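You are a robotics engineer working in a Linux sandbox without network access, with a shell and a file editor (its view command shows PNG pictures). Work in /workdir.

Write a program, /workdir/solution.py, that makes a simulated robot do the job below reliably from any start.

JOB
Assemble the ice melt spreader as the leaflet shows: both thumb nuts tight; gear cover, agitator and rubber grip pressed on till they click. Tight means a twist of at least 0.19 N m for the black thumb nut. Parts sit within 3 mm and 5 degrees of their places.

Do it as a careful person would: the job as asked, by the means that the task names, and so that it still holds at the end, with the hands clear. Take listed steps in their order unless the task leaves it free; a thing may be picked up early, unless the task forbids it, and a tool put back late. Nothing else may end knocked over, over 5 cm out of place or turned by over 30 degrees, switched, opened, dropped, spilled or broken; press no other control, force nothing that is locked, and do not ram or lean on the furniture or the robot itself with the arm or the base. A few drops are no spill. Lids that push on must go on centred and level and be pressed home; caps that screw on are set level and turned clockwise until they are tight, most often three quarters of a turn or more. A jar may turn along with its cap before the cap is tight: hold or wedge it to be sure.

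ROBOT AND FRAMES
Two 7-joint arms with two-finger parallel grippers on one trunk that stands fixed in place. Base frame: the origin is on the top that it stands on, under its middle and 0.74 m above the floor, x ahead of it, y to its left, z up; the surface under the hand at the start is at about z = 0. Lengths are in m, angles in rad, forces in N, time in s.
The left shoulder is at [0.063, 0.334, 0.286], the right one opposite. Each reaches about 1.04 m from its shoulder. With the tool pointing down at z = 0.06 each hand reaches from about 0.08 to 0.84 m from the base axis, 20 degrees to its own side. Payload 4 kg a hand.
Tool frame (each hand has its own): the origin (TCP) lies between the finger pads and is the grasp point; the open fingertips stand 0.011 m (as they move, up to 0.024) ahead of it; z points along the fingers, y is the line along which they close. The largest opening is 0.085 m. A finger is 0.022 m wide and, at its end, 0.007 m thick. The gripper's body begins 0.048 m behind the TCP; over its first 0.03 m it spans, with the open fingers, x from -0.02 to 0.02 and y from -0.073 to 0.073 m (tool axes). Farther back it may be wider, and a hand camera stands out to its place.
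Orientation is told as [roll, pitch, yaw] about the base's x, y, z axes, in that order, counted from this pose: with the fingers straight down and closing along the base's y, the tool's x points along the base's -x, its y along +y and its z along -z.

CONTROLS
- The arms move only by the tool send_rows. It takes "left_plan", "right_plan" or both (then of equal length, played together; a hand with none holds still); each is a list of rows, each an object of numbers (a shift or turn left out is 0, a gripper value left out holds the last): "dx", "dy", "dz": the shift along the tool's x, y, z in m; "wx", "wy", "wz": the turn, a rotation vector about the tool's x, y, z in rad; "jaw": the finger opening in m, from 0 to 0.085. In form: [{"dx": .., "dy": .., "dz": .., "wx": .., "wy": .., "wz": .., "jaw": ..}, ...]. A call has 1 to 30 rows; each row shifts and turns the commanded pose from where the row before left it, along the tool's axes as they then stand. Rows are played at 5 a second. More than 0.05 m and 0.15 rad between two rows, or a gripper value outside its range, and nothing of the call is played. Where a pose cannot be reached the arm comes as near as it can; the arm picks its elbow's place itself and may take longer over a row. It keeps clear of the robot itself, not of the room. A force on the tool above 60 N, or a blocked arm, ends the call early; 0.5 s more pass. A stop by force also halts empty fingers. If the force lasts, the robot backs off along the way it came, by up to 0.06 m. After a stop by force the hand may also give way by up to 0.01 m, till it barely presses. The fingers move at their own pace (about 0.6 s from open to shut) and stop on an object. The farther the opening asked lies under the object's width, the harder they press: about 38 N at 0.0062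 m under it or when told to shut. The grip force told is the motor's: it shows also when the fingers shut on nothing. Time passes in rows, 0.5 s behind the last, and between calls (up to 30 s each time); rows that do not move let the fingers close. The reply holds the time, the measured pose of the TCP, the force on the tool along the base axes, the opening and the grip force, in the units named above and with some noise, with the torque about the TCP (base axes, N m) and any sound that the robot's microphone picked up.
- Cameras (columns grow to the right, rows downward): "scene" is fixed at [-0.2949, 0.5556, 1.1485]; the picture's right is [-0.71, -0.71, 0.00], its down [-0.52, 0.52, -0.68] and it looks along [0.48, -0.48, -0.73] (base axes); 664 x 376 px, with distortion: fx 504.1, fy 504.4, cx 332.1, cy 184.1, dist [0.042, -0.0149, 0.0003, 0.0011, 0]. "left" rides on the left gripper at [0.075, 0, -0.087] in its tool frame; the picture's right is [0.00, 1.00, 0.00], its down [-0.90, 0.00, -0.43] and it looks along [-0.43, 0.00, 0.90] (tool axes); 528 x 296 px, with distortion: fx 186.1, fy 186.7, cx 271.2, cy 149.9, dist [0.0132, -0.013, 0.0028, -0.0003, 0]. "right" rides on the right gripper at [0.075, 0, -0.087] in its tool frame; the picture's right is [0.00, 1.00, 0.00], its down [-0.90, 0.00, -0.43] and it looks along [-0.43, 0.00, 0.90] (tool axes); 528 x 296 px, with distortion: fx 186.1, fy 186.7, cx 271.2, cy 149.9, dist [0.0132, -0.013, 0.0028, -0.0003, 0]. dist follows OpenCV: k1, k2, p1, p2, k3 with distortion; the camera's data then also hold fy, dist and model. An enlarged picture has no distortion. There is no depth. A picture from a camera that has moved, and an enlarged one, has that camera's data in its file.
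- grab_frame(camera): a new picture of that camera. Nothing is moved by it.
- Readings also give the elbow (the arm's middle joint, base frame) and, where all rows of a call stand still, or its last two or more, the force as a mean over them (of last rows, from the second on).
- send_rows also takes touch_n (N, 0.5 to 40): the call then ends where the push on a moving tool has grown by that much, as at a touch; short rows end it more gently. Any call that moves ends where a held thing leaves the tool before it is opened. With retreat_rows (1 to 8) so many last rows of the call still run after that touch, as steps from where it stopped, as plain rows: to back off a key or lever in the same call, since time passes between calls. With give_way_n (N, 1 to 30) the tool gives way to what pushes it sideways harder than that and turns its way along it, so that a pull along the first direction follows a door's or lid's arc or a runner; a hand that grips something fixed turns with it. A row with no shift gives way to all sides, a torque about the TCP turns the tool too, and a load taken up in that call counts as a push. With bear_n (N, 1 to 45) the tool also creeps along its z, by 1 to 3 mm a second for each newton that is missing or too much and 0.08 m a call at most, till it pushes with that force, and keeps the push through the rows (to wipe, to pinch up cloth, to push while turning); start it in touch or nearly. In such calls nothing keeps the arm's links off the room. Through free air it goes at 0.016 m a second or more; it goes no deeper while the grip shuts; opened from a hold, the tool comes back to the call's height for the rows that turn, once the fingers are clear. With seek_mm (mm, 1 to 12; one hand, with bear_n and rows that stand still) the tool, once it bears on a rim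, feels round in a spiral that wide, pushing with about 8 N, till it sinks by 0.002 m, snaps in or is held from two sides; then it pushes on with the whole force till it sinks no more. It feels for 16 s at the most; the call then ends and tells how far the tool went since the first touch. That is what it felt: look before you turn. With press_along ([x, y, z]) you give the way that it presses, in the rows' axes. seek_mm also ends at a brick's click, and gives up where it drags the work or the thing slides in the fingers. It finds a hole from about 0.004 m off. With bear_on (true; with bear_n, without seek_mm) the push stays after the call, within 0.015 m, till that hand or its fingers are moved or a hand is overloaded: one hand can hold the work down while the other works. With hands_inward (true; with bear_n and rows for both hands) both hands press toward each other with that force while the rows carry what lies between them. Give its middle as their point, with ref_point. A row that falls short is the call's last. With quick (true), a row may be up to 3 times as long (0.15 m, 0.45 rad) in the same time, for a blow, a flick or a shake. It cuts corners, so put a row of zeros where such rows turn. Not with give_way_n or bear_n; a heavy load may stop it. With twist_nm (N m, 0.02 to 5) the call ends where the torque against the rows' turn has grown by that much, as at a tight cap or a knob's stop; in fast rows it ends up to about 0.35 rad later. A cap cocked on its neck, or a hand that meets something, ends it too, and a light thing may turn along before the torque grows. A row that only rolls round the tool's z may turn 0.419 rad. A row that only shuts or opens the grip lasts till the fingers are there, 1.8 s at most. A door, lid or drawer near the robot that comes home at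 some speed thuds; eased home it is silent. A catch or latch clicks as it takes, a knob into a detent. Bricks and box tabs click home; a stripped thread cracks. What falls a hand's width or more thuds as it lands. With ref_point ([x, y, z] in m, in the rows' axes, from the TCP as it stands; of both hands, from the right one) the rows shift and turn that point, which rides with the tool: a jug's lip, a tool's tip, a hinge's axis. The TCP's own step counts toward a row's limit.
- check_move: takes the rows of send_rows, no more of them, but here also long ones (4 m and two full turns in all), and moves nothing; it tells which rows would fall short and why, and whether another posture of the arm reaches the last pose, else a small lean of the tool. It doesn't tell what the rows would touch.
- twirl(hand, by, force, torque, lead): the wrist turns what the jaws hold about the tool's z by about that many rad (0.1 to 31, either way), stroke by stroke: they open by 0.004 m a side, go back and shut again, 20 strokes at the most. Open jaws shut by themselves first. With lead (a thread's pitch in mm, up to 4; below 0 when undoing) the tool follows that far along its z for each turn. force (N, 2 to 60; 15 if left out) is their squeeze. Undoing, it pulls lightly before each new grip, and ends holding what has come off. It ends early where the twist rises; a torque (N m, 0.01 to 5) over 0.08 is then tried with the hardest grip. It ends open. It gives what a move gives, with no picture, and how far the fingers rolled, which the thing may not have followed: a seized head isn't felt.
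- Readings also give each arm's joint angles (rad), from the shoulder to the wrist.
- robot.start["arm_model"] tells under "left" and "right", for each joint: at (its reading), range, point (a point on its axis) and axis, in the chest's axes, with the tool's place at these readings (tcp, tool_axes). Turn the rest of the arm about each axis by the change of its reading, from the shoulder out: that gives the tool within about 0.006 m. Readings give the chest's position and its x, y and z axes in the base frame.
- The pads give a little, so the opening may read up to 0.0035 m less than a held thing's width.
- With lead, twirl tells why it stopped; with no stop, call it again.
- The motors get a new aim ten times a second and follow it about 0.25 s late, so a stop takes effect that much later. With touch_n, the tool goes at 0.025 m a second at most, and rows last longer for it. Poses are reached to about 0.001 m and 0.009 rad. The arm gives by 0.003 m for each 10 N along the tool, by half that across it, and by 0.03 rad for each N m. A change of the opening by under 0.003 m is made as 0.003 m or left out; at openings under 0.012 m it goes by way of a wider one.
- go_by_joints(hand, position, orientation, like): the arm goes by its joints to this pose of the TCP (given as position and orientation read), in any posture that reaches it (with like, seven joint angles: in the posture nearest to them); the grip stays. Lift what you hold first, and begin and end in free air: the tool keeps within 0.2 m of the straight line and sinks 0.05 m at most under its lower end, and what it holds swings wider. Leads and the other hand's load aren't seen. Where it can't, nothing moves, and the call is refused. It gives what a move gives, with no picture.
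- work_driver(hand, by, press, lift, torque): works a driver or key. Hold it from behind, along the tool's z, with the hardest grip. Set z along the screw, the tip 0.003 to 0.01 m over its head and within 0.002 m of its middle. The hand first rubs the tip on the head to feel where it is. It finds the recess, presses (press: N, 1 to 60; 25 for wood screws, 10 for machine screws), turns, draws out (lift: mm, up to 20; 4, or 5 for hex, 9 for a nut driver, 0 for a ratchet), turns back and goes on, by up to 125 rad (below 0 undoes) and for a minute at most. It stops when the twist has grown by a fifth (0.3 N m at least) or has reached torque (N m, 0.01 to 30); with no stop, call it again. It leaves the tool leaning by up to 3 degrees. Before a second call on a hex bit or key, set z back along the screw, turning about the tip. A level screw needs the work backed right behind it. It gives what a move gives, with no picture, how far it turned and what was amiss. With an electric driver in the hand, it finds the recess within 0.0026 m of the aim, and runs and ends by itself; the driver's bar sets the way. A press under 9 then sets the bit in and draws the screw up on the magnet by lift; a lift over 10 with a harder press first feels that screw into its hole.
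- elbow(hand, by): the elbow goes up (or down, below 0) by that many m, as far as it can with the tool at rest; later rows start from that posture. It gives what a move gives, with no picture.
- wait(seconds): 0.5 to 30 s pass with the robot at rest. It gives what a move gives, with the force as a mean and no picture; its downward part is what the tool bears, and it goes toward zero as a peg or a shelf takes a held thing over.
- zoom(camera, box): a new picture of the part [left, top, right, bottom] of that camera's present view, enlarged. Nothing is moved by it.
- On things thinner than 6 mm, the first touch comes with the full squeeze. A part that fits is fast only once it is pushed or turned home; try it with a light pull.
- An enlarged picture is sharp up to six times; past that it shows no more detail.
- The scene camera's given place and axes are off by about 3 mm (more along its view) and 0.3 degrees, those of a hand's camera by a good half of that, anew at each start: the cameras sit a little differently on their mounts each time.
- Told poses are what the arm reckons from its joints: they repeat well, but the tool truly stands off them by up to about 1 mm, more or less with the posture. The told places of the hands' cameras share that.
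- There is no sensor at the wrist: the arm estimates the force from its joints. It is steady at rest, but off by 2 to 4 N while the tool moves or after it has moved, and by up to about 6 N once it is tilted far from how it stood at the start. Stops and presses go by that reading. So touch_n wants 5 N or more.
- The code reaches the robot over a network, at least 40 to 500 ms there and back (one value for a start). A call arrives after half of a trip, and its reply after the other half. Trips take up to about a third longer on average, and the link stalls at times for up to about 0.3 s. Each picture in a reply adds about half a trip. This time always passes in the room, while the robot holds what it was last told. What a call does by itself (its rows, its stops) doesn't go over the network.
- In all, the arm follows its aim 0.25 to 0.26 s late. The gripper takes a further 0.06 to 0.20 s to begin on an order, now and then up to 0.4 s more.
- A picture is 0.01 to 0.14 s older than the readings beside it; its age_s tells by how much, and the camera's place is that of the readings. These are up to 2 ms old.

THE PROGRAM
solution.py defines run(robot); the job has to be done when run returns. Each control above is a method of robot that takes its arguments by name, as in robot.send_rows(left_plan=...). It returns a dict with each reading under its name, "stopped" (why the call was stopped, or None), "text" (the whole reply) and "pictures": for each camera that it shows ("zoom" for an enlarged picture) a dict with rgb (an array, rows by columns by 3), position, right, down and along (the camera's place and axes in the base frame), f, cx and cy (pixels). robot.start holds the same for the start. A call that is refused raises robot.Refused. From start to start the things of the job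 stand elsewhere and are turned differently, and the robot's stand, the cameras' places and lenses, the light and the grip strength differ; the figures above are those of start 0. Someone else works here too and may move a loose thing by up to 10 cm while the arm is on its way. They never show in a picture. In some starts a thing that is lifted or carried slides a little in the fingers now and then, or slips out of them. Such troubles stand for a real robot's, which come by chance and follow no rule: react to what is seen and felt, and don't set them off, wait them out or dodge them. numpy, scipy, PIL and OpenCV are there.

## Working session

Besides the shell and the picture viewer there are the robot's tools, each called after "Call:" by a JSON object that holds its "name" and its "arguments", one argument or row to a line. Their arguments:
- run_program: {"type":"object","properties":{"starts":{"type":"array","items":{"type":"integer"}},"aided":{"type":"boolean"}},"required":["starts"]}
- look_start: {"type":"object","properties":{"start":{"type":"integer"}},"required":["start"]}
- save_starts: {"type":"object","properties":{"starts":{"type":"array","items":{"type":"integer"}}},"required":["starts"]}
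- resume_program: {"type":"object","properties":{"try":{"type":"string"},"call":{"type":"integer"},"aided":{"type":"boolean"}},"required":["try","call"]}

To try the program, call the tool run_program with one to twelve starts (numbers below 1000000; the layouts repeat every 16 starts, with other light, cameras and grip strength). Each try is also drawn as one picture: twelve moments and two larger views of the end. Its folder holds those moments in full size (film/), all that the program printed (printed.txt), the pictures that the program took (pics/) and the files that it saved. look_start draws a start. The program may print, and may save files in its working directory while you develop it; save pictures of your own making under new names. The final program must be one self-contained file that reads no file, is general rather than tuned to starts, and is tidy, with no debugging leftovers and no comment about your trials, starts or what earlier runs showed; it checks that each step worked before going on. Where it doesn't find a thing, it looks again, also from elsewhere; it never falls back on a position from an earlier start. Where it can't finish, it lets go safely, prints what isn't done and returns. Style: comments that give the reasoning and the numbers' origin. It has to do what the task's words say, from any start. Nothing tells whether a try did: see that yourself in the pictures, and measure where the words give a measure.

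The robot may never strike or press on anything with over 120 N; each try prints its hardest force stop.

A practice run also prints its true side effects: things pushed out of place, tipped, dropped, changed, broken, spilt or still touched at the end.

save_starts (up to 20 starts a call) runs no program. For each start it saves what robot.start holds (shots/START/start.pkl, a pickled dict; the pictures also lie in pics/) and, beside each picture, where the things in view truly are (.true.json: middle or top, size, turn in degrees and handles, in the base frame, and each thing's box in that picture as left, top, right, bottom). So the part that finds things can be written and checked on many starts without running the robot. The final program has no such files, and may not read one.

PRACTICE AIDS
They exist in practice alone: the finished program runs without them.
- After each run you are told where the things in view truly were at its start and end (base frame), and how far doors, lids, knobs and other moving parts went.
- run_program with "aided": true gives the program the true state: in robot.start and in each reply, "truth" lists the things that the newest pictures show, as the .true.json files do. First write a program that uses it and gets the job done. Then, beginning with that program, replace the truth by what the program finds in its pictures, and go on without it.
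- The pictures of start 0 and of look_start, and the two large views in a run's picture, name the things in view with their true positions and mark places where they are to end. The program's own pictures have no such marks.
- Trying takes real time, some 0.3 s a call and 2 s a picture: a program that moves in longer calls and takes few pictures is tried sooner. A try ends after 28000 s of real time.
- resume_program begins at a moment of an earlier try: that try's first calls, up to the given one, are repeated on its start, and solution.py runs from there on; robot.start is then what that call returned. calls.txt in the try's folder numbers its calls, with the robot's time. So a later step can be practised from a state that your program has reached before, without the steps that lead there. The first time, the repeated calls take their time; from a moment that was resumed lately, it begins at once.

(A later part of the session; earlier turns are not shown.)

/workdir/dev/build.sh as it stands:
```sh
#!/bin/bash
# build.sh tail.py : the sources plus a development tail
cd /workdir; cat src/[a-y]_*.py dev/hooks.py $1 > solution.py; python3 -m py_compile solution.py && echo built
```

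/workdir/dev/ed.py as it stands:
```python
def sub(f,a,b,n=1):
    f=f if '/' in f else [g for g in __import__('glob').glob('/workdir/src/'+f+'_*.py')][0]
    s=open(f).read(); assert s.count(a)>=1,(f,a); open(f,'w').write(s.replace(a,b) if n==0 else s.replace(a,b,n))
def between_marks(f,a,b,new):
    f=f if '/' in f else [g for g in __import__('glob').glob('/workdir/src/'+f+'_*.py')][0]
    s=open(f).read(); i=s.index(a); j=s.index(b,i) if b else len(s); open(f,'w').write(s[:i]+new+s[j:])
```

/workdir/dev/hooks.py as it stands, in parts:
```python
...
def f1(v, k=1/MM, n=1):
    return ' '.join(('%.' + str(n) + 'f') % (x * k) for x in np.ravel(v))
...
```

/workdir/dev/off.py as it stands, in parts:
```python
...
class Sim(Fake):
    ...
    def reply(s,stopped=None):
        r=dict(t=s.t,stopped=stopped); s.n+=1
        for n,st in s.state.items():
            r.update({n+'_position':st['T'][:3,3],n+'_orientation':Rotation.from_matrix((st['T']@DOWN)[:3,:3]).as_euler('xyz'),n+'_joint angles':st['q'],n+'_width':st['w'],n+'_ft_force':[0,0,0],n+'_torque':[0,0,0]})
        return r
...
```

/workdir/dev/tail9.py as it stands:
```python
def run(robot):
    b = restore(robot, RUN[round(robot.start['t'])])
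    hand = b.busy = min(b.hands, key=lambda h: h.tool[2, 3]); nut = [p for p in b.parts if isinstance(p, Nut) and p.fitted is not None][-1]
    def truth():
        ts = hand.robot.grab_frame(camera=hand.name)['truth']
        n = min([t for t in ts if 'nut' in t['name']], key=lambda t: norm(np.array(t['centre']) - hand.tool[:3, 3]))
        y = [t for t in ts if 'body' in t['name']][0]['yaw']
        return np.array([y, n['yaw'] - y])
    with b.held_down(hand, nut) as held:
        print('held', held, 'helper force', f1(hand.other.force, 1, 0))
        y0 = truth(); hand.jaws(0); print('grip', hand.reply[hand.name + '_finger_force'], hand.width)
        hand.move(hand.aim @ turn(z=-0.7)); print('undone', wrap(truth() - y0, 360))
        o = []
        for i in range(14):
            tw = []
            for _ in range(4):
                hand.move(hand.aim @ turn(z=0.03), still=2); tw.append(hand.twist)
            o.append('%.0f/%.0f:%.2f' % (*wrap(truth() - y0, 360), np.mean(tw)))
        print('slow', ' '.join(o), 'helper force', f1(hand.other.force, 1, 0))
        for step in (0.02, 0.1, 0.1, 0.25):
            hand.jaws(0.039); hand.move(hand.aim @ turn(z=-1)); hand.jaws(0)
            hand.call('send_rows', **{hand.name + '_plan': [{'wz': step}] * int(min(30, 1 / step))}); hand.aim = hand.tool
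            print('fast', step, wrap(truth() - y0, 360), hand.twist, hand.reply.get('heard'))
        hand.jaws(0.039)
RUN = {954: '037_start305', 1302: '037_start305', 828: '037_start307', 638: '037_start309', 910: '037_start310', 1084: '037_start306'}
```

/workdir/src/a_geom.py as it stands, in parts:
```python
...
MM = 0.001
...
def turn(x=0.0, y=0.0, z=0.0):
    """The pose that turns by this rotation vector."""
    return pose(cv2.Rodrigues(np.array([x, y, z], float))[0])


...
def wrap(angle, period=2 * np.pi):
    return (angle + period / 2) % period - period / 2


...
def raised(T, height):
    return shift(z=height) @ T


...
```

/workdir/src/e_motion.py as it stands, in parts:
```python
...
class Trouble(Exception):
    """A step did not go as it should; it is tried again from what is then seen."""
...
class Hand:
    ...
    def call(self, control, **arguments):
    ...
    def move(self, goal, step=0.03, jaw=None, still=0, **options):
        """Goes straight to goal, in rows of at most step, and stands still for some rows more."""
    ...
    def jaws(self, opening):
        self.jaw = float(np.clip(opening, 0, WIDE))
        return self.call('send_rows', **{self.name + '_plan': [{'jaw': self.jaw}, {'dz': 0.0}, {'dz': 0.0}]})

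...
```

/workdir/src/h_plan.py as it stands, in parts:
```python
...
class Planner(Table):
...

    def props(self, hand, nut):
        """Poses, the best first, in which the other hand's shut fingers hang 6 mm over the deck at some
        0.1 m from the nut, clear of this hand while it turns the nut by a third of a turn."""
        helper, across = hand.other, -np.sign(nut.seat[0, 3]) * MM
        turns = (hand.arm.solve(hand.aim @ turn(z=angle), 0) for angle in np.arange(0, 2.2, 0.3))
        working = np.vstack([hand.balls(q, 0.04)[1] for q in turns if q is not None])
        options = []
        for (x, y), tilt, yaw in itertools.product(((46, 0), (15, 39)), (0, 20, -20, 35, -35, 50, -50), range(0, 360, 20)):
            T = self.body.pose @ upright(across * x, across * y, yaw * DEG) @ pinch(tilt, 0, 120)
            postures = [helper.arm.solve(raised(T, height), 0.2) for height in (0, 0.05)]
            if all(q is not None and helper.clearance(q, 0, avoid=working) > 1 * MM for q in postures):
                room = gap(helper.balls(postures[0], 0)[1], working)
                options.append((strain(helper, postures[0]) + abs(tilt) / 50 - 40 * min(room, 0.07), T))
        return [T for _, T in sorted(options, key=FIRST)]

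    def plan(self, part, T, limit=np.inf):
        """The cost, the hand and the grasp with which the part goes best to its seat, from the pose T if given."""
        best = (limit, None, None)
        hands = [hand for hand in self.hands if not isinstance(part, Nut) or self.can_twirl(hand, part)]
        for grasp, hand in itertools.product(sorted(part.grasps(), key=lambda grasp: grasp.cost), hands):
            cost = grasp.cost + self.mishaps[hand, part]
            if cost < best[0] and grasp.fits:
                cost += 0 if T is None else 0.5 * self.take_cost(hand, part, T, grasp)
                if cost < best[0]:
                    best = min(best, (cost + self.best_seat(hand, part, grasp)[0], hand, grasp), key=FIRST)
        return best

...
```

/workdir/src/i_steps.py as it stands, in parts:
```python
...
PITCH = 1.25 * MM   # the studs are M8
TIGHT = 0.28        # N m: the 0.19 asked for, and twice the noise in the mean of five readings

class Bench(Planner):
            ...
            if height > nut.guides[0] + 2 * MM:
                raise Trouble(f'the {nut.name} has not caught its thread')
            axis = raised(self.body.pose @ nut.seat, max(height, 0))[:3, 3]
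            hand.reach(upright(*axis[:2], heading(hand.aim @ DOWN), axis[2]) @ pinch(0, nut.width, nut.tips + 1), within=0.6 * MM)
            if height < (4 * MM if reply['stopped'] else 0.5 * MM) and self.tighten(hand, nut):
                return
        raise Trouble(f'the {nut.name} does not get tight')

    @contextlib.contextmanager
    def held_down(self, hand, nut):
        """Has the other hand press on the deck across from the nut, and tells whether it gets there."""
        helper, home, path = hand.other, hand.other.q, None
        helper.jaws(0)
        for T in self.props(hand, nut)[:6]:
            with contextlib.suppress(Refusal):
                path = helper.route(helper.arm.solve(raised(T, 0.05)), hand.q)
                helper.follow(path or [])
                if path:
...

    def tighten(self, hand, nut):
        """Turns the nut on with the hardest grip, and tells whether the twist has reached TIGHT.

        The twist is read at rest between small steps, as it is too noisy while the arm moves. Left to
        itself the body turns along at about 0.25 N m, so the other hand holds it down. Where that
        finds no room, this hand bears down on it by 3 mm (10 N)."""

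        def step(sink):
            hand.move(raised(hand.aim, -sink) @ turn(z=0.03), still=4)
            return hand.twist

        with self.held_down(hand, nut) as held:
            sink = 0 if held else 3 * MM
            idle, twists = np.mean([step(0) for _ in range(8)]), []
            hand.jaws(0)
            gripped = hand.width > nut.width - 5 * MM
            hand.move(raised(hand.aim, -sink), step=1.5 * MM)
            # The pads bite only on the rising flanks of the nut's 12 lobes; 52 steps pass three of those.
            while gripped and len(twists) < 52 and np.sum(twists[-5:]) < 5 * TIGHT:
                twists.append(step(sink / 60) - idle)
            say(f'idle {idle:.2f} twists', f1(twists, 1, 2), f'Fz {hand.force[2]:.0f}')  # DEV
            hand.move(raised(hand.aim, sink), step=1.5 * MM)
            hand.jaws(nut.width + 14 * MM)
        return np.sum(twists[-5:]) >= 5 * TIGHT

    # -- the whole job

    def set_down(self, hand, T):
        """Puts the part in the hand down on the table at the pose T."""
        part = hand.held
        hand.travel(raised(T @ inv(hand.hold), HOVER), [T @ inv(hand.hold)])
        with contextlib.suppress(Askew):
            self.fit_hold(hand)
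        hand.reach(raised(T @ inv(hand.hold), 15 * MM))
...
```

Call:
{"name": "resume_program", "arguments": {
  "try": "037_start307",
  "call": 418,
  "aided": true
}}

```text
start 307: the program ran to its end; ended at 973 s after 106 calls; force stops 0; side effects: none; picture: runs/055_start307/film.png
truly, at the start (base frame, m): spreader body middle [0.379, 0.228, 0.061], turned 114.0 degrees; gear spindle middle [0.451, 0.389, 0.064], turned -85.0 degrees; gear crank middle [0.385, -0.115, 0.025], turned 107.0 degrees; spinner disc middle [0.228, 0.533, 0.011], turned 73.0 degrees; hopper deck middle [0.403, 0.622, 0.009], turned 61.0 degrees; flow disc middle [0.299, 0.38, 0.01], turned -178.0 degrees; hopper middle [0.623, -0.199, 0.04], turned -109.0 degrees; lump sieve middle [0.221, -0.289, 0.012], turned -26.0 degrees; gear cover middle [0.149, 0.178, 0.018], turned 155.0 degrees; black thumb nut middle [0.152, -0.002, 0.008], turned 133.0 degrees; black thumb nut middle [0.211, 0.319, 0.008], turned 116.0 degrees; agitator middle [0.519, 0.053, 0.009], turned 11.0 degrees; rubber grip middle [0.481, -0.264, 0.015], turned -5.0 degrees; crank rest middle [0.51, -0.047, 0.027], turned -90.0 degrees; spindle holder middle [0.451, 0.389, 0.008], turned -85.0 degrees; spreader leaflet middle [0.671, 0.138, 0.133], turned -90.0 degrees
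truly, at the end (base frame, m): spreader body middle [0.381, 0.226, 0.061], turned 88.0 degrees; gear spindle middle [0.382, 0.252, 0.084], turned -92.0 degrees; gear crank middle [0.385, 0.312, 0.038], turned 88.0 degrees; spinner disc middle [0.383, 0.251, 0.097], turned -2.0 degrees; hopper deck middle [0.383, 0.251, 0.119], turned 88.0 degrees; flow disc middle [0.299, 0.38, 0.01], turned -178.0 degrees; hopper middle [0.623, -0.199, 0.04], turned -109.0 degrees; lump sieve middle [0.221, -0.289, 0.012], turned -26.0 degrees; gear cover middle [0.383, 0.259, 0.068], turned 88.0 degrees; black thumb nut middle [0.152, -0.002, 0.008], turned 133.0 degrees; black thumb nut middle [0.421, 0.199, 0.121], turned 7.0 degrees; agitator middle [0.519, 0.053, 0.009], turned 11.0 degrees; rubber grip middle [0.481, -0.264, 0.015], turned -5.0 degrees; spindle holder middle [0.451, 0.389, 0.008], turned -85.0 degrees; spreader leaflet middle [0.671, 0.138, 0.133], turned -90.0 degrees; crank rest middle [0.51, -0.047, 0.027], turned -90.0 degrees
held True helper force 0 3 11
grip 32.2 0.0259
undone [ 0. 39.]
slow 0/33:0.04 0/26:0.11 0/19:0.10 0/12:0.03 0/5:-0.07 0/-2:-0.02 0/-7:0.19 0/-9:0.08 0/-9:0.13 0/-9:0.17 0/-11:0.33 0/-14:0.34 0/-14:0.24 0/-14:0.16 helper force 2 2 11
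fast 0.02 [  0. -15.] 0.26 None
fast 0.1 [  0. -15.] 0.33 None
fast 0.1 [  0. -15.] 0.17 None
fast 0.25 [  0. -16.] 0.12 None
```

Call:
{"name": "resume_program", "arguments": {
  "try": "037_start309",
  "call": 313,
  "aided": true
}}

```text
start 309: the program ran to its end; ended at 780 s after 109 calls; force stops 0; side effects: none; picture: runs/056_start309/film.png
truly, at the start (base frame, m): spreader body middle [0.435, -0.201, 0.061], turned -7.0 degrees; gear spindle middle [0.418, -0.022, 0.064], turned -97.0 degrees; gear crank middle [0.28, -0.361, 0.025], turned 149.0 degrees; hopper deck middle [0.544, 0.219, 0.009], turned 157.0 degrees; flow disc middle [0.531, 0.076, 0.01], turned -96.0 degrees; hopper middle [0.532, -0.491, 0.04], turned -143.0 degrees; lump sieve middle [0.22, -0.561, 0.012], turned 21.0 degrees; gear cover middle [0.228, -0.222, 0.018], turned -151.0 degrees; black thumb nut middle [0.306, -0.067, 0.008], turned 127.0 degrees; black thumb nut middle [0.384, -0.354, 0.008], turned -28.0 degrees; agitator middle [0.399, -0.522, 0.009], turned -8.0 degrees; rubber grip middle [0.133, -0.103, 0.015], turned 7.0 degrees; spindle holder middle [0.418, -0.022, 0.008], turned -97.0 degrees; spreader leaflet middle [0.682, -0.164, 0.133], turned -90.0 degrees; crank rest middle [0.51, -0.347, 0.027], turned -90.0 degrees
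truly, at the end (base frame, m): spreader body middle [0.431, -0.199, 0.061], turned -35.0 degrees; gear spindle middle [0.452, -0.214, 0.084], turned 25.0 degrees; gear crank middle [0.502, -0.248, 0.038], turned -35.0 degrees; spinner disc middle [0.453, -0.214, 0.097], turned 144.0 degrees; hopper deck middle [0.452, -0.214, 0.119], turned 145.0 degrees; flow disc middle [0.531, 0.076, 0.01], turned -96.0 degrees; hopper middle [0.532, -0.491, 0.04], turned -143.0 degrees; lump sieve middle [0.22, -0.561, 0.012], turned 21.0 degrees; gear cover middle [0.458, -0.218, 0.068], turned -35.0 degrees; black thumb nut middle [0.386, -0.217, 0.121], turned 130.0 degrees; black thumb nut middle [0.384, -0.354, 0.008], turned -28.0 degrees; agitator middle [0.399, -0.522, 0.009], turned -8.0 degrees; rubber grip middle [0.133, -0.103, 0.015], turned 7.0 degrees; crank rest middle [0.51, -0.347, 0.027], turned -90.0 degrees; spindle holder middle [0.418, -0.022, 0.008], turned -97.0 degrees; spreader leaflet middle [0.682, -0.164, 0.133], turned -90.0 degrees
held True helper force -1 -0 7
grip 38.8 0.0255
undone [ 0. 41.]
slow 0/34:-0.07 0/27:0.01 0/20:-0.02 0/13:0.06 0/7:0.04 0/0:0.10 0/-6:0.08 0/-10:0.17 0/-15:0.28 -1/-19:0.53 -1/-21:0.41 -2/-20:0.32 -2/-20:0.27 -2/-21:0.22 helper force 1 0 7
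fast 0.02 [ -2. -22.] 0.39 None
fast 0.1 [ -2. -22.] 0.66 None
fast 0.1 [ -2. -23.] 0.48 None
fast 0.25 [ -2. -24.] 0.41 None
```

```bash
cd /workdir && cp dev/tail9.py dev/tail9_held.py && python3 - <<'E'
s=open('dev/tail9.py').read()
a=s.index("    with b.held_down"); z=s.index("RUN = {")
s=s[:a]+'''    y0 = truth(); hand.jaws(0); o = ['grip %.0f' % hand.reply[hand.name + '_finger_force']]
    for sink, step, angle in ((0, 0.1, 0.6), (3, 0.1, 0.6), (3, 0.25, 0.5)):
        hand.move(hand.aim @ turn(z=-0.7)); hand.move(hand.aim @ turn(z=0.35)); y1 = truth()
        hand.move(raised(hand.aim, -sink * MM))
        hand.call('send_rows', **{hand.name + '_plan': [{'wz': step}] * round(angle / step + 0.3 / step)}); hand.aim = raised(hand.tool, 0)
        o.append('| sink %d step %.2f: from %s to %s T%.2f F%.0f' % (sink, step, wrap(y1 - y0, 360), wrap(truth() - y0, 360), hand.twist, hand.force[2]))
    print(*o)
    hand.jaws(0.039)
'''+s[z:]
open('dev/tail9.py','w').write(s)
E
dev/build.sh dev/tail9.py
```

```text
built
```

Call:
{"name": "resume_program", "arguments": {
  "try": "037_start305",
  "call": 509,
  "aided": true
}}

```text
start 305: the program ran to its end; ended at 1335 s after 22 calls; force stops 0; side effects: none; picture: runs/057_start305/film.png
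truly, at the start (base frame, m): spreader body middle [0.43, -0.114, 0.061], turned 8.0 degrees; gear spindle middle [0.377, 0.18, 0.064], turned -91.0 degrees; gear crank middle [0.511, -0.264, 0.038], turned -86.0 degrees; spinner disc middle [0.336, 0.417, 0.011], turned -147.0 degrees; hopper deck middle [0.522, 0.261, 0.009], turned -8.0 degrees; flow disc middle [0.397, 0.038, 0.01], turned -37.0 degrees; hopper middle [0.571, -0.444, 0.04], turned -81.0 degrees; lump sieve middle [0.304, -0.509, 0.012], turned -154.0 degrees; gear cover middle [0.163, -0.013, 0.018], turned -54.0 degrees; black thumb nut middle [0.306, -0.009, 0.008], turned -158.0 degrees; black thumb nut middle [0.142, 0.163, 0.008], turned -104.0 degrees; agitator middle [0.222, -0.186, 0.009], turned 98.0 degrees; rubber grip middle [0.383, -0.334, 0.015], turned 41.0 degrees; crank rest middle [0.51, -0.251, 0.027], turned -86.0 degrees; spindle holder middle [0.377, 0.18, 0.008], turned -91.0 degrees; spreader leaflet middle [0.666, -0.036, 0.133], turned -91.0 degrees
truly, at the end (base frame, m): spreader body middle [0.416, -0.065, 0.061], turned -27.0 degrees; gear spindle middle [0.439, -0.077, 0.084], turned 33.0 degrees; gear crank middle [0.493, -0.104, 0.038], turned -27.0 degrees; spinner disc middle [0.439, -0.077, 0.097], turned -28.0 degrees; hopper deck middle [0.44, -0.077, 0.118], turned 153.0 degrees; flow disc middle [0.397, 0.038, 0.01], turned -37.0 degrees; hopper middle [0.571, -0.444, 0.04], turned -81.0 degrees; lump sieve middle [0.304, -0.509, 0.012], turned -154.0 degrees; gear cover middle [0.445, -0.08, 0.068], turned -27.0 degrees; black thumb nut middle [0.375, -0.089, 0.121], turned 34.0 degrees; black thumb nut middle [0.504, -0.065, 0.121], turned 180.0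 degrees; agitator middle [0.222, -0.186, 0.009], turned 98.0 degrees; rubber grip middle [0.383, -0.334, 0.015], turned 41.0 degrees; spreader leaflet middle [0.666, -0.036, 0.133], turned -91.0 degrees; crank rest middle [0.51, -0.251, 0.027], turned -86.0 degrees; spindle holder middle [0.377, 0.18, 0.008], turned -91.0 degrees
grip 44 | sink 0 step 0.10: from [ 0. 20.] to [  0. -20.] T0.27 F0 | sink 3 step 0.10: from [0. 0.] to [-19. -27.] T0.31 F6 | sink 3 step 0.25: from [-19. -11.] to [-31. -33.] T0.34 F10
```

Call:
{"name": "resume_program", "arguments": {
  "try": "037_start307",
  "call": 418,
  "aided": true
}}

```text
start 307: the program ran to its end; ended at 855 s after 22 calls; force stops 0; side effects: none; picture: runs/058_start307/film.png
truly, at the start (base frame, m): spreader body middle [0.379, 0.228, 0.061], turned 114.0 degrees; gear spindle middle [0.451, 0.389, 0.064], turned -85.0 degrees; gear crank middle [0.385, -0.115, 0.025], turned 107.0 degrees; spinner disc middle [0.228, 0.533, 0.011], turned 73.0 degrees; hopper deck middle [0.403, 0.622, 0.009], turned 61.0 degrees; flow disc middle [0.299, 0.38, 0.01], turned -178.0 degrees; hopper middle [0.623, -0.199, 0.04], turned -109.0 degrees; lump sieve middle [0.221, -0.289, 0.012], turned -26.0 degrees; gear cover middle [0.149, 0.178, 0.018], turned 155.0 degrees; black thumb nut middle [0.152, -0.002, 0.008], turned 133.0 degrees; black thumb nut middle [0.211, 0.319, 0.008], turned 116.0 degrees; agitator middle [0.519, 0.053, 0.009], turned 11.0 degrees; rubber grip middle [0.481, -0.264, 0.015], turned -5.0 degrees; crank rest middle [0.51, -0.047, 0.027], turned -90.0 degrees; spindle holder middle [0.451, 0.389, 0.008], turned -85.0 degrees; spreader leaflet middle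 [0.671, 0.138, 0.133], turned -90.0 degrees
truly, at the end (base frame, m): spreader body middle [0.381, 0.224, 0.061], turned 91.0 degrees; gear spindle middle [0.38, 0.249, 0.084], turned -89.0 degrees; gear crank middle [0.38, 0.31, 0.038], turned 91.0 degrees; spinner disc middle [0.381, 0.249, 0.097], turned 1.0 degrees; hopper deck middle [0.381, 0.249, 0.119], turned 91.0 degrees; flow disc middle [0.299, 0.38, 0.01], turned -178.0 degrees; hopper middle [0.623, -0.199, 0.04], turned -109.0 degrees; lump sieve middle [0.221, -0.289, 0.012], turned -26.0 degrees; gear cover middle [0.38, 0.257, 0.068], turned 91.0 degrees; black thumb nut middle [0.152, -0.002, 0.008], turned 133.0 degrees; black thumb nut middle [0.421, 0.198, 0.121], turned 4.0 degrees; agitator middle [0.519, 0.053, 0.009], turned 11.0 degrees; rubber grip middle [0.481, -0.264, 0.015], turned -5.0 degrees; spindle holder middle [0.451, 0.389, 0.008], turned -85.0 degrees; spreader leaflet middle [0.671, 0.138, 0.133], turned -90.0 degrees; crank rest middle [0.51, -0.047, 0.027], turned -90.0 degrees
grip 32 | sink 0 step 0.10: from [ 0. 20.] to [  0. -17.] T0.09 F-1 | sink 3 step 0.10: from [3. 0.] to [  3. -22.] T0.19 F4 | sink 3 step 0.25: from [ 3. -4.] to [  3. -22.] T0.38 F7
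```

Call:
{"name": "resume_program", "arguments": {
  "try": "037_start309",
  "call": 313,
  "aided": true
}}

```text
start 309: the program ran to its end; ended at 662 s after 22 calls; force stops 0; side effects: none; picture: runs/059_start309/film.png
truly, at the start (base frame, m): spreader body middle [0.435, -0.201, 0.061], turned -7.0 degrees; gear spindle middle [0.418, -0.022, 0.064], turned -97.0 degrees; gear crank middle [0.28, -0.361, 0.025], turned 149.0 degrees; hopper deck middle [0.544, 0.219, 0.009], turned 157.0 degrees; flow disc middle [0.531, 0.076, 0.01], turned -96.0 degrees; hopper middle [0.532, -0.491, 0.04], turned -143.0 degrees; lump sieve middle [0.22, -0.561, 0.012], turned 21.0 degrees; gear cover middle [0.228, -0.222, 0.018], turned -151.0 degrees; black thumb nut middle [0.306, -0.067, 0.008], turned 127.0 degrees; black thumb nut middle [0.384, -0.354, 0.008], turned -28.0 degrees; agitator middle [0.399, -0.522, 0.009], turned -8.0 degrees; rubber grip middle [0.133, -0.103, 0.015], turned 7.0 degrees; spindle holder middle [0.418, -0.022, 0.008], turned -97.0 degrees; spreader leaflet middle [0.682, -0.164, 0.133], turned -90.0 degrees; crank rest middle [0.51, -0.347, 0.027], turned -90.0 degrees
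truly, at the end (base frame, m): spreader body middle [0.434, -0.24, 0.061], turned -81.0 degrees; gear spindle middle [0.439, -0.266, 0.084], turned -20.0 degrees; gear crank middle [0.448, -0.324, 0.038], turned -81.0 degrees; spinner disc middle [0.439, -0.266, 0.097], turned 99.0 degrees; hopper deck middle [0.438, -0.266, 0.119], turned 99.0 degrees; flow disc middle [0.531, 0.076, 0.01], turned -96.0 degrees; hopper middle [0.532, -0.491, 0.04], turned -143.0 degrees; lump sieve middle [0.22, -0.561, 0.012], turned 21.0 degrees; gear cover middle [0.44, -0.272, 0.068], turned -81.0 degrees; black thumb nut middle [0.39, -0.221, 0.121], turned 80.0 degrees; black thumb nut middle [0.384, -0.354, 0.008], turned -28.0 degrees; agitator middle [0.399, -0.522, 0.009], turned -8.0 degrees; rubber grip middle [0.133, -0.103, 0.015], turned 7.0 degrees; crank rest middle [0.508, -0.364, 0.027], turned -76.0 degrees; spindle holder middle [0.418, -0.022, 0.008], turned -97.0 degrees; spreader leaflet middle [0.682, -0.164, 0.133], turned -90.0 degrees
grip 39 | sink 0 step 0.10: from [ 0. 21.] to [ -7. -19.] T0.30 F-1 | sink 3 step 0.10: from [-7.  0.] to [ -7. -31.] T0.08 F5 | sink 3 step 0.25: from [ -7. -28.] to [-48. -28.] T0.30 F8
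```

```bash
cd /workdir && cp -r src bak/src_helper && python3 - <<'E'
import sys; sys.path.insert(0,'dev')
from ed import *
between_marks('h','    def props(','    def plan(self, part','')
between_marks('i','    @contextlib.contextmanager\n    def held_down','    # -- the whole job','''    def tighten(self, hand, nut):
        """Turns the nut on with the hardest grip, and tells whether the twist has reached TIGHT.

        Under a slow twist the body creeps round on the table, whereas it stands up to brisk strokes of
        0.4 N m, the more so as the hand bears down on it by 3 mm. The twist is read at rest after each
        stroke, as it is too noisy while the arm moves; by then it has eased, so the reading errs low."""

        def stroke():
            hand.move(hand.aim @ turn(z=0.1 - 1e-6))
            return hand.twist

        idle, twists = np.mean([stroke() for _ in range(6)]), []
        hand.jaws(0)
        if hand.width < nut.width - 5 * MM:
            raise Trouble(f'the {nut.name} is not between the fingers')
        hand.move(raised(hand.aim, -3 * MM), step=1.5 * MM)
        # Weak fingers slip and bite again on each of the nut's 12 lobes; 16 strokes pass three of those.
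        while len(twists) < 16 and np.sum(twists[-3:]) < 3 * TIGHT:
            twists.append(stroke() - idle)
        say(f'grip {hand.reply[hand.name + "_finger_force"]:.0f} idle {idle:.2f} twists', f1(twists, 1, 2), f'Fz {hand.force[2]:.0f}')  # DEV
        hand.move(raised(hand.aim, 3 * MM), step=1.5 * MM)
        hand.jaws(nut.width + 14 * MM)
        return np.sum(twists[-3:]) >= 3 * TIGHT or np.mean(sorted(twists)[-6:]) >= TIGHT

''')
sub('i','TIGHT = 0.28        # N m: the 0.19 asked for, and twice the noise in the mean of five readings','TIGHT = 0.23        # N m: the 0.19 asked for, and the noise in the mean of three readings')
s=open('dev/tail9.py').read()
a=s.index("    y0 = truth(); hand.jaws(0); o"); z=s.index("RUN = {")
s=s[:a]+'''    global say
    say = print; y0 = truth(); home = hand.aim
    for trial in range(3):
        ok = b.tighten(hand, nut); print('   ->', ok, wrap(truth() - y0, 360))
        hand.jaws(0); hand.move(hand.aim @ turn(z=-0.55 - 0.1 * trial)); hand.jaws(0.039); hand.move(home); print('   undone', wrap(truth() - y0, 360))
'''+s[z:]
s=s.replace("1084: '037_start306'","1084: '037_start306', 1237: '037_start310', 1425: '037_start306'")
open('dev/tail9.py','w').write(s)
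E
dev/build.sh dev/tail9.py
```

```text
built
```

Call:
{"name": "resume_program", "arguments": {
  "try": "037_start305",
  "call": 509,
  "aided": true
}}

```text
start 305: the program ran to its end; ended at 1396 s after 69 calls; force stops 0; side effects: none; picture: runs/060_start305/film.png
truly, at the start (base frame, m): spreader body middle [0.43, -0.114, 0.061], turned 8.0 degrees; gear spindle middle [0.377, 0.18, 0.064], turned -91.0 degrees; gear crank middle [0.511, -0.264, 0.038], turned -86.0 degrees; spinner disc middle [0.336, 0.417, 0.011], turned -147.0 degrees; hopper deck middle [0.522, 0.261, 0.009], turned -8.0 degrees; flow disc middle [0.397, 0.038, 0.01], turned -37.0 degrees; hopper middle [0.571, -0.444, 0.04], turned -81.0 degrees; lump sieve middle [0.304, -0.509, 0.012], turned -154.0 degrees; gear cover middle [0.163, -0.013, 0.018], turned -54.0 degrees; black thumb nut middle [0.306, -0.009, 0.008], turned -158.0 degrees; black thumb nut middle [0.142, 0.163, 0.008], turned -104.0 degrees; agitator middle [0.222, -0.186, 0.009], turned 98.0 degrees; rubber grip middle [0.383, -0.334, 0.015], turned 41.0 degrees; crank rest middle [0.51, -0.251, 0.027], turned -86.0 degrees; spindle holder middle [0.377, 0.18, 0.008], turned -91.0 degrees; spreader leaflet middle [0.666, -0.036, 0.133], turned -91.0 degrees
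truly, at the end (base frame, m): spreader body middle [0.427, -0.107, 0.061], turned 1.0 degrees; gear spindle middle [0.453, -0.107, 0.084], turned 61.0 degrees; gear crank middle [0.513, -0.106, 0.038], turned 1.0 degrees; spinner disc middle [0.452, -0.107, 0.097], turned 1.0 degrees; hopper deck middle [0.453, -0.107, 0.119], turned -179.0 degrees; flow disc middle [0.397, 0.038, 0.01], turned -37.0 degrees; hopper middle [0.571, -0.444, 0.04], turned -81.0 degrees; lump sieve middle [0.304, -0.509, 0.012], turned -154.0 degrees; gear cover middle [0.46, -0.107, 0.068], turned 1.0 degrees; black thumb nut middle [0.401, -0.148, 0.121], turned 63.0 degrees; black thumb nut middle [0.504, -0.066, 0.122], turned -103.0 degrees; agitator middle [0.222, -0.186, 0.009], turned 98.0 degrees; rubber grip middle [0.383, -0.334, 0.015], turned 41.0 degrees; spreader leaflet middle [0.666, -0.036, 0.133], turned -91.0 degrees; crank rest middle [0.51, -0.251, 0.027], turned -86.0 degrees; spindle holder middle [0.377, 0.18, 0.008], turned -91.0 degrees
grip 44 idle -0.03 twists 0.08 0.22 0.13 0.23 0.30 0.28 Fz 4
   -> True [ -1. -23.]
   undone [-1.  8.]
grip 44 idle -0.06 twists 0.08 0.01 0.13 0.14 0.28 0.37 Fz 7
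   -> True [ -1. -23.]
   undone [-1. 14.]
grip 43 idle -0.05 twists 0.04 0.13 0.11 0.14 0.27 0.20 0.33 Fz 5
   -> True [ -3. -24.]
   undone [-3. 16.]
```

Call:
{"name": "resume_program", "arguments": {
  "try": "037_start309",
  "call": 313,
  "aided": true
}}

```text
start 309: the program ran to its end; ended at 706 s after 69 calls; force stops 0; side effects: none; picture: runs/061_start309/film.png
truly, at the start (base frame, m): spreader body middle [0.435, -0.201, 0.061], turned -7.0 degrees; gear spindle middle [0.418, -0.022, 0.064], turned -97.0 degrees; gear crank middle [0.28, -0.361, 0.025], turned 149.0 degrees; hopper deck middle [0.544, 0.219, 0.009], turned 157.0 degrees; flow disc middle [0.531, 0.076, 0.01], turned -96.0 degrees; hopper middle [0.532, -0.491, 0.04], turned -143.0 degrees; lump sieve middle [0.22, -0.561, 0.012], turned 21.0 degrees; gear cover middle [0.228, -0.222, 0.018], turned -151.0 degrees; black thumb nut middle [0.306, -0.067, 0.008], turned 127.0 degrees; black thumb nut middle [0.384, -0.354, 0.008], turned -28.0 degrees; agitator middle [0.399, -0.522, 0.009], turned -8.0 degrees; rubber grip middle [0.133, -0.103, 0.015], turned 7.0 degrees; spindle holder middle [0.418, -0.022, 0.008], turned -97.0 degrees; spreader leaflet middle [0.682, -0.164, 0.133], turned -90.0 degrees; crank rest middle [0.51, -0.347, 0.027], turned -90.0 degrees
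truly, at the end (base frame, m): spreader body middle [0.429, -0.202, 0.061], turned -33.0 degrees; gear spindle middle [0.451, -0.216, 0.084], turned 27.0 degrees; gear crank middle [0.502, -0.249, 0.038], turned -33.0 degrees; spinner disc middle [0.452, -0.216, 0.097], turned 146.0 degrees; hopper deck middle [0.451, -0.217, 0.119], turned 147.0 degrees; flow disc middle [0.531, 0.076, 0.01], turned -96.0 degrees; hopper middle [0.532, -0.491, 0.04], turned -143.0 degrees; lump sieve middle [0.22, -0.561, 0.012], turned 21.0 degrees; gear cover middle [0.457, -0.22, 0.068], turned -33.0 degrees; black thumb nut middle [0.385, -0.221, 0.122], turned 178.0 degrees; black thumb nut middle [0.384, -0.354, 0.008], turned -28.0 degrees; agitator middle [0.399, -0.522, 0.009], turned -8.0 degrees; rubber grip middle [0.133, -0.103, 0.015], turned 7.0 degrees; crank rest middle [0.51, -0.347, 0.027], turned -90.0 degrees; spindle holder middle [0.418, -0.022, 0.008], turned -97.0 degrees; spreader leaflet middle [0.682, -0.164, 0.133], turned -90.0 degrees
grip 39 idle -0.06 twists 0.14 0.20 0.50 Fz 7
   -> True [  0. -17.]
   undone [ 0. 15.]
grip 39 idle 0.00 twists -0.07 0.08 0.10 -0.02 0.24 0.37 0.31 Fz 8
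   -> True [  0. -19.]
   undone [ 0. 18.]
grip 39 idle 0.10 twists -0.02 -0.02 -0.08 0.09 0.18 0.10 0.19 0.25 0.39 Fz 6
   -> True [  0. -21.]
   undone [ 0. 22.]
```

Call:
{"name": "resume_program", "arguments": {
  "try": "037_start310",
  "call": 583,
  "aided": true
}}

```text
start 310: the program ran to its end; ended at 1310 s after 66 calls; force stops 0; side effects: none; picture: runs/062_start310/film.png
truly, at the start (base frame, m): spreader body middle [0.341, 0.303, 0.061], turned -4.0 degrees; gear spindle middle [0.477, 0.43, 0.064], turned -100.0 degrees; gear crank middle [0.593, -0.037, 0.025], turned 82.0 degrees; spinner disc middle [0.301, 0.458, 0.011], turned 40.0 degrees; hopper deck middle [0.479, 0.574, 0.009], turned -114.0 degrees; flow disc middle [0.178, 0.39, 0.01], turned -130.0 degrees; hopper middle [0.559, -0.173, 0.04], turned -86.0 degrees; lump sieve middle [0.145, 0.028, 0.012], turned 26.0 degrees; gear cover middle [0.131, 0.547, 0.018], turned -100.0 degrees; black thumb nut middle [0.354, 0.102, 0.008], turned -63.0 degrees; black thumb nut middle [0.439, 0.16, 0.008], turned -57.0 degrees; agitator middle [0.283, 0.164, 0.009], turned 55.0 degrees; rubber grip middle [0.41, -0.008, 0.015], turned 111.0 degrees; crank rest middle [0.51, 0.053, 0.027], turned -90.0 degrees; spindle holder middle [0.477, 0.43, 0.008], turned -100.0 degrees; spreader leaflet middle [0.661, 0.266, 0.133], turned -88.0 degrees
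truly, at the end (base frame, m): spreader body middle [0.346, 0.31, 0.061], turned -9.0 degrees; gear spindle middle [0.372, 0.305, 0.084], turned -129.0 degrees; gear crank middle [0.431, 0.295, 0.038], turned -9.0 degrees; spinner disc middle [0.372, 0.305, 0.097], turned -9.0 degrees; hopper deck middle [0.372, 0.305, 0.119], turned 170.0 degrees; flow disc middle [0.178, 0.39, 0.01], turned -130.0 degrees; hopper middle [0.559, -0.173, 0.04], turned -86.0 degrees; lump sieve middle [0.145, 0.028, 0.012], turned 26.0 degrees; gear cover middle [0.379, 0.304, 0.068], turned -10.0 degrees; black thumb nut middle [0.43, 0.337, 0.122], turned -43.0 degrees; black thumb nut middle [0.314, 0.274, 0.121], turned -46.0 degrees; agitator middle [0.283, 0.164, 0.009], turned 55.0 degrees; rubber grip middle [0.41, -0.008, 0.015], turned 111.0 degrees; spindle holder middle [0.477, 0.43, 0.008], turned -100.0 degrees; spreader leaflet middle [0.661, 0.266, 0.133], turned -88.0 degrees; crank rest middle [0.51, 0.053, 0.027], turned -90.0 degrees
grip 38 idle -0.08 twists 0.15 0.24 0.21 0.37 Fz 7
   -> True [ -1. -16.]
   undone [-1. 15.]
grip 38 idle -0.04 twists 0.09 0.10 0.14 0.22 0.29 0.28 Fz 9
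   -> True [ -1. -19.]
   undone [-1. 11.]
grip 38 idle -0.12 twists 0.01 0.04 0.11 0.21 0.30 0.40 Fz 10
   -> True [ -2. -22.]
   undone [-1. 15.]
```

```bash
cd /workdir && python3 - <<'E'
import sys; sys.path.insert(0,'dev')
from ed import *
sub('i','''        say(f'grip {hand.reply''','''        stroke()        # one more, for good measure
        say(f'grip {hand.reply''')
sub('i','hand.move(hand.aim @ turn(z=0.1 - 1e-6))','hand.move(hand.aim @ turn(z=0.099))')
E
cat dev/tail6.py; for s in 2 9 11; do echo == $s; grep -v '^  \[' runs/035_start$s/log.txt | cut -c1-130 | head -70 | grep -v -E '^n[0-9]+ (gear|spin|hopp|black|flow|agit|rubber|lump|grip|pads)|^width|flip'; done | head -120
```

```text
def run(robot):
    b = Bench(robot); STATE['bench'] = b; load_truth(robot); seed(b, STATE['truth0'])
    rng = np.random.default_rng(int(abs(b.body.pose[0, 3]) * 1e4))
    def truth(hand, part):
        r = robot.grab_frame(camera=hand.name); ts = [t for t in r['truth'] if t['name'] == part.name]
        r = robot.grab_frame(camera='scene'); ts += [t for t in r['truth'] if t['name'] == part.name]
        return min(ts, key=lambda t: norm(np.array(t['centre'])[:2] - part.centre()[:2]), default=None)
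    for part in b.parts[::-1]:
        for k in range(4 if part.stands and part is not b.parts[0] else 1):
            b.passages.clear()
            takes = [(g.cost * rng.random() + rng.random() + b.take_cost(h, part, part.pose, g), h, g) for g in part.grasps() for h in b.hands if g.cost < 2.2]
            c, hand, g = min(takes, key=FIRST)
            if c == np.inf: break
            try:
                T = part.pose @ g.pose
                hand.travel(raised(T, HOVER), [T]); hand.jaws(g.opening); hand.move(T, step=0.02); hand.jaws(max(g.width - 9 * MM, 0))
                H = rng.uniform(0.09, 0.24); a = rng.uniform(0, 6.3); d = np.array([np.cos(a), np.sin(a), 0]) * 0.03
                hand.move(shift(*-d) @ raised(T, H))
                D = inv(hand.aim)[:3, :3] @ d / 2
                rows = [dict(dx=D[0], dy=D[1], dz=D[2]) for i in range(5)]; rows[0]['jaw'] = hand.width + 3 * MM
                hand.call('send_rows', **{hand.name + '_plan': rows}); hand.aim = hand.tool
                hand.jaws(WIDE); hand.call('wait', seconds=2)
                t = truth(hand, part)
                say('DROP', part.name, 'H %.0f tilt %.0f' % (H / MM, lean(T @ DOWN) / DEG), t and ('-> tilt %s z %.0f moved %.0f' % (t.get('tilt'), t['centre'][2] / MM, norm(np.array(t['centre'])[:2] - part.centre()[:2]) / MM)))
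                if t is None: break
                if t.get('tilt', 0) > 3 or abs(t['centre'][2] - part.centre()[2]) > 0.003:
                    v = hand.look(np.array(t['centre']), 0.07); note('drop ' + part.name, 0, np.eye(4), np.eye(4), [v], Shape(), []); part.pose = None; break
                part.pose = truth_pose(t)
            except Trouble as e:
                say('trouble', e); break
== 2
DROP lump sieve H 234 tilt 0 -> tilt 0 z 12 moved 20
DROP lump sieve H 171 tilt 0 -> tilt 0 z 12 moved 14
DROP lump sieve H 198 tilt 0 -> tilt 0 z 12 moved 20
DROP lump sieve H 180 tilt 0 -> tilt 0 z 12 moved 30
DROP hopper H 230 tilt 30 -> tilt 0 z 40 moved 19
DROP hopper H 158 tilt 0 -> tilt 180 z 40 moved 205
n1 drop hopper s0.00 d 0.0 0.0 0.0 r 0.0 0.0 0.0
DROP rubber grip H 164 tilt 45 -> tilt 90 z 15 moved 107
n2 drop rubber grip s0.00 d 0.0 0.0 0.0 r 0.0 0.0 0.0
DROP agitator H 224 tilt 15 -> tilt 180 z 9 moved 161
n3 drop agitator s0.00 d 0.0 0.0 0.0 r 0.0 0.0 0.0
DROP flow disc H 211 tilt 0 -> tilt 0 z 10 moved 5
DROP flow disc H 172 tilt 0 -> tilt 0 z 10 moved 9
DROP flow disc H 232 tilt 15 -> tilt 0 z 10 moved 11
DROP flow disc H 198 tilt 0 -> tilt 0 z 10 moved 17
DROP black thumb nut H 202 tilt 15 -> tilt 0 z 8 moved 23
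DROP black thumb nut H 191 tilt 15 -> tilt 0 z 8 moved 7
DROP black thumb nut H 168 tilt 0 -> tilt 0 z 8 moved 23
DROP black thumb nut H 135 tilt 15 -> tilt 180 z 8 moved 47
n4 drop black thumb nut s0.00 d 0.0 0.0 0.0 r 0.0 0.0 0.0
DROP black thumb nut H 174 tilt 15 -> tilt 0 z 8 moved 13
DROP black thumb nut H 210 tilt 0 -> tilt 180 z 8 moved 110
n5 drop black thumb nut s0.00 d 0.0 0.0 0.0 r 0.0 0.0 0.0
DROP hopper deck H 108 tilt 0 -> tilt 0 z 9 moved 41
DROP hopper deck H 195 tilt 0 -> tilt 0 z 9 moved 27
DROP hopper deck H 229 tilt 0 -> tilt 0 z 9 moved 20
DROP hopper deck H 113 tilt 0 -> tilt 0 z 9 moved 20
DROP spinner disc H 132 tilt 0 -> tilt 0 z 11 moved 11
DROP spinner disc H 189 tilt 0 -> tilt 0 z 11 moved 14
DROP spinner disc H 237 tilt 0 -> tilt 0 z 11 moved 20
DROP spinner disc H 103 tilt 15 -> tilt 0 z 11 moved 13
DROP gear cover H 159 tilt 36 -> tilt 90 z 34 moved 30
n6 drop gear cover s0.00 d 0.0 0.0 0.0 r 0.0 0.0 0.0
DROP gear crank H 173 tilt 1 -> tilt 97 z 13 moved 71
n7 drop gear crank s0.00 d 0.0 0.0 0.0 r 0.0 0.0 0.0
DROP gear spindle H 199 tilt 15 -> tilt 102 z 16 moved 78
n8 drop gear spindle s0.00 d 0.0 0.0 0.0 r 0.0 0.0 0.0
== 9
DROP lump sieve H 239 tilt 30 -> tilt 0 z 12 moved 9
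DROP lump sieve H 116 tilt 30 -> tilt 0 z 12 moved 24
DROP lump sieve H 194 tilt 30 -> tilt 0 z 12 moved 29
DROP lump sieve H 122 tilt 30 -> tilt 0 z 12 moved 15
DROP hopper H 136 tilt 0 -> tilt 61 z 48 moved 104
n1 drop hopper s0.00 d 0.0 0.0 0.0 r 0.0 0.0 0.0
DROP rubber grip H 93 tilt 25 -> tilt 90 z 15 moved 95
n2 drop rubber grip s0.00 d 0.0 0.0 0.0 r 0.0 0.0 0.0
DROP agitator H 108 tilt 0 -> tilt 0 z 9 moved 25
DROP agitator H 157 tilt 30 -> tilt 0 z 9 moved 21
DROP agitator H 176 tilt 15 -> tilt 0 z 9 moved 26
DROP agitator H 149 tilt 30 -> tilt 180 z 9 moved 114
n3 drop agitator s0.00 d 0.0 0.0 0.0 r 0.0 0.0 0.0
DROP flow disc H 205 tilt 15 -> tilt 0 z 10 moved 11
DROP flow disc H 162 tilt 0 -> tilt 0 z 10 moved 22
DROP flow disc H 207 tilt 0 -> tilt 0 z 10 moved 16
DROP flow disc H 155 tilt 15 -> tilt 0 z 10 moved 30
DROP black thumb nut H 193 tilt 0 -> tilt 0 z 8 moved 85
DROP black thumb nut H 111 tilt 15 -> tilt 0 z 8 moved 25
DROP black thumb nut H 213 tilt 30 -> tilt 180 z 8 moved 158
n4 drop black thumb nut s0.00 d 0.0 0.0 0.0 r 0.0 0.0 0.0
DROP black thumb nut H 168 tilt 15 -> tilt 0 z 8 moved 23
DROP hopper deck H 156 tilt 0 -> tilt 0 z 9 moved 29
DROP hopper deck H 134 tilt 0 -> tilt 0 z 9 moved 27
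DROP hopper deck H 146 tilt 30 -> tilt 0 z 9 moved 31
DROP hopper deck H 172 tilt 0 -> tilt 0 z 9 moved 21
DROP spinner disc H 177 tilt 0 -> tilt 0 z 11 moved 18
DROP spinner disc H 128 tilt 0 -> tilt 0 z 11 moved 25
DROP spinner disc H 237 tilt 0 -> tilt 0 z 11 moved 24
DROP spinner disc H 115 tilt 0 -> tilt 0 z 11 moved 29
DROP gear cover H 138 tilt 12 -> tilt 0 z 18 moved 10
DROP gear cover H 124 tilt 12 -> tilt 0 z 18 moved 24
DROP gear cover H 151 tilt 36 -> tilt 0 z 18 moved 20
DROP gear cover H 236 tilt 12 -> tilt 0 z 18 moved 22
DROP gear crank H 97 tilt 17 -> tilt 97 z 13 moved 115
n5 drop gear crank s0.00 d 0.0 0.0 0.0 r 0.0 0.0 0.0
DROP gear spindle H 140 tilt 0 -> tilt 104 z 17 moved 55
n6 drop gear spindle s0.00 d 0.0 0.0 0.0 r 0.0 0.0 0.0
== 11
DROP lump sieve H 236 tilt 0 -> tilt 0 z 12 moved 20
DROP lump sieve H 220 tilt 15 -> tilt 0 z 12 moved 8
DROP lump sieve H 204 tilt 0 -> tilt 0 z 12 moved 28
DROP lump sieve H 177 tilt 0 -> tilt 0 z 12 moved 20
DROP hopper H 168 tilt 0 -> tilt 0 z 40 moved 33
DROP hopper H 105 tilt 0 -> tilt 0 z 40 moved 93
DROP hopper H 141 tilt 0 -> tilt 61 z 48 moved 75
n1 drop hopper s0.00 d 0.0 0.0 0.0 r 0.0 0.0 0.0
DROP rubber grip H 201 tilt 25 -> tilt 92 z 16 moved 110
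n2 drop rubber grip s0.00 d 0.0 0.0 0.0 r 0.0 0.0 0.0
DROP agitator H 194 tilt 0 -> tilt 0 z 9 moved 24
DROP agitator H 161 tilt 0 -> tilt 0 z 9 moved 21
DROP agitator H 227 tilt 0 -> tilt 0 z 9 moved 13
DROP agitator H 217 tilt 0 -> tilt 90 z 8 moved 79
n3 drop agitator s0.00 d 0.0 0.0 0.0 r 0.0 0.0 0.0
DROP flow disc H 132 tilt 15 -> tilt 0 z 10 moved 16
DROP flow disc H 186 tilt 15 -> tilt 0 z 10 moved 72
DROP flow disc H 145 tilt 30 -> tilt 0 z 10 moved 24
DROP flow disc H 207 tilt 30 -> tilt 0 z 10 moved 23
DROP black thumb nut H 114 tilt 0 -> tilt 0 z 8 moved 25
DROP black thumb nut H 109 tilt 15 -> tilt 0 z 8 moved 28
DROP black thumb nut H 105 tilt 15 -> tilt 180 z 8 moved 127
n4 drop black thumb nut s0.00 d 0.0 0.0 0.0 r 0.0 0.0 0.0
DROP black thumb nut H 169 tilt 0 -> tilt 180 z 8 moved 136
n5 drop black thumb nut s0.00 d 0.0 0.0 0.0 r 0.0 0.0 0.0
DROP hopper deck H 108 tilt 0 -> tilt 0 z 9 moved 16
DROP hopper deck H 110 tilt 0 -> tilt 0 z 9 moved 21
DROP hopper deck H 90 tilt 0 -> tilt 0 z 9 moved 11
DROP hopper deck H 107 tilt 0 -> tilt 0 z 9 moved 21
DROP spinner disc H 174 tilt 15 -> tilt 0 z 11 moved 13
DROP spinner disc H 109 tilt 30 -> tilt 0 z 11 moved 19
DROP spinner disc H 110 tilt 30 -> tilt 0 z 11 moved 10
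DROP spinner disc H 184 tilt 30 -> tilt 0 z 11 moved 16
DROP gear cover H 231 tilt 20 -> tilt 0 z 18 moved 6
DROP gear cover H 120 tilt 20 -> tilt 0 z 18 moved 22
DROP gear cover H 198 tilt 12 -> tilt 0 z 18 moved 19
DROP gear cover H 225 tilt 12 -> tilt 0 z 18 moved 22
DROP gear crank H 214 tilt 20 -> tilt 92 z 19 moved 225
n6 drop gear crank s0.00 d 0.0 0.0 0.0 r 0.0 0.0 0.0
DROP gear spindle H 179 tilt 0 -> tilt 95 z 9 moved 105
n7 drop gear spindle s0.00 d 0.0 0.0 0.0 r 0.0 0.0 0.0
```

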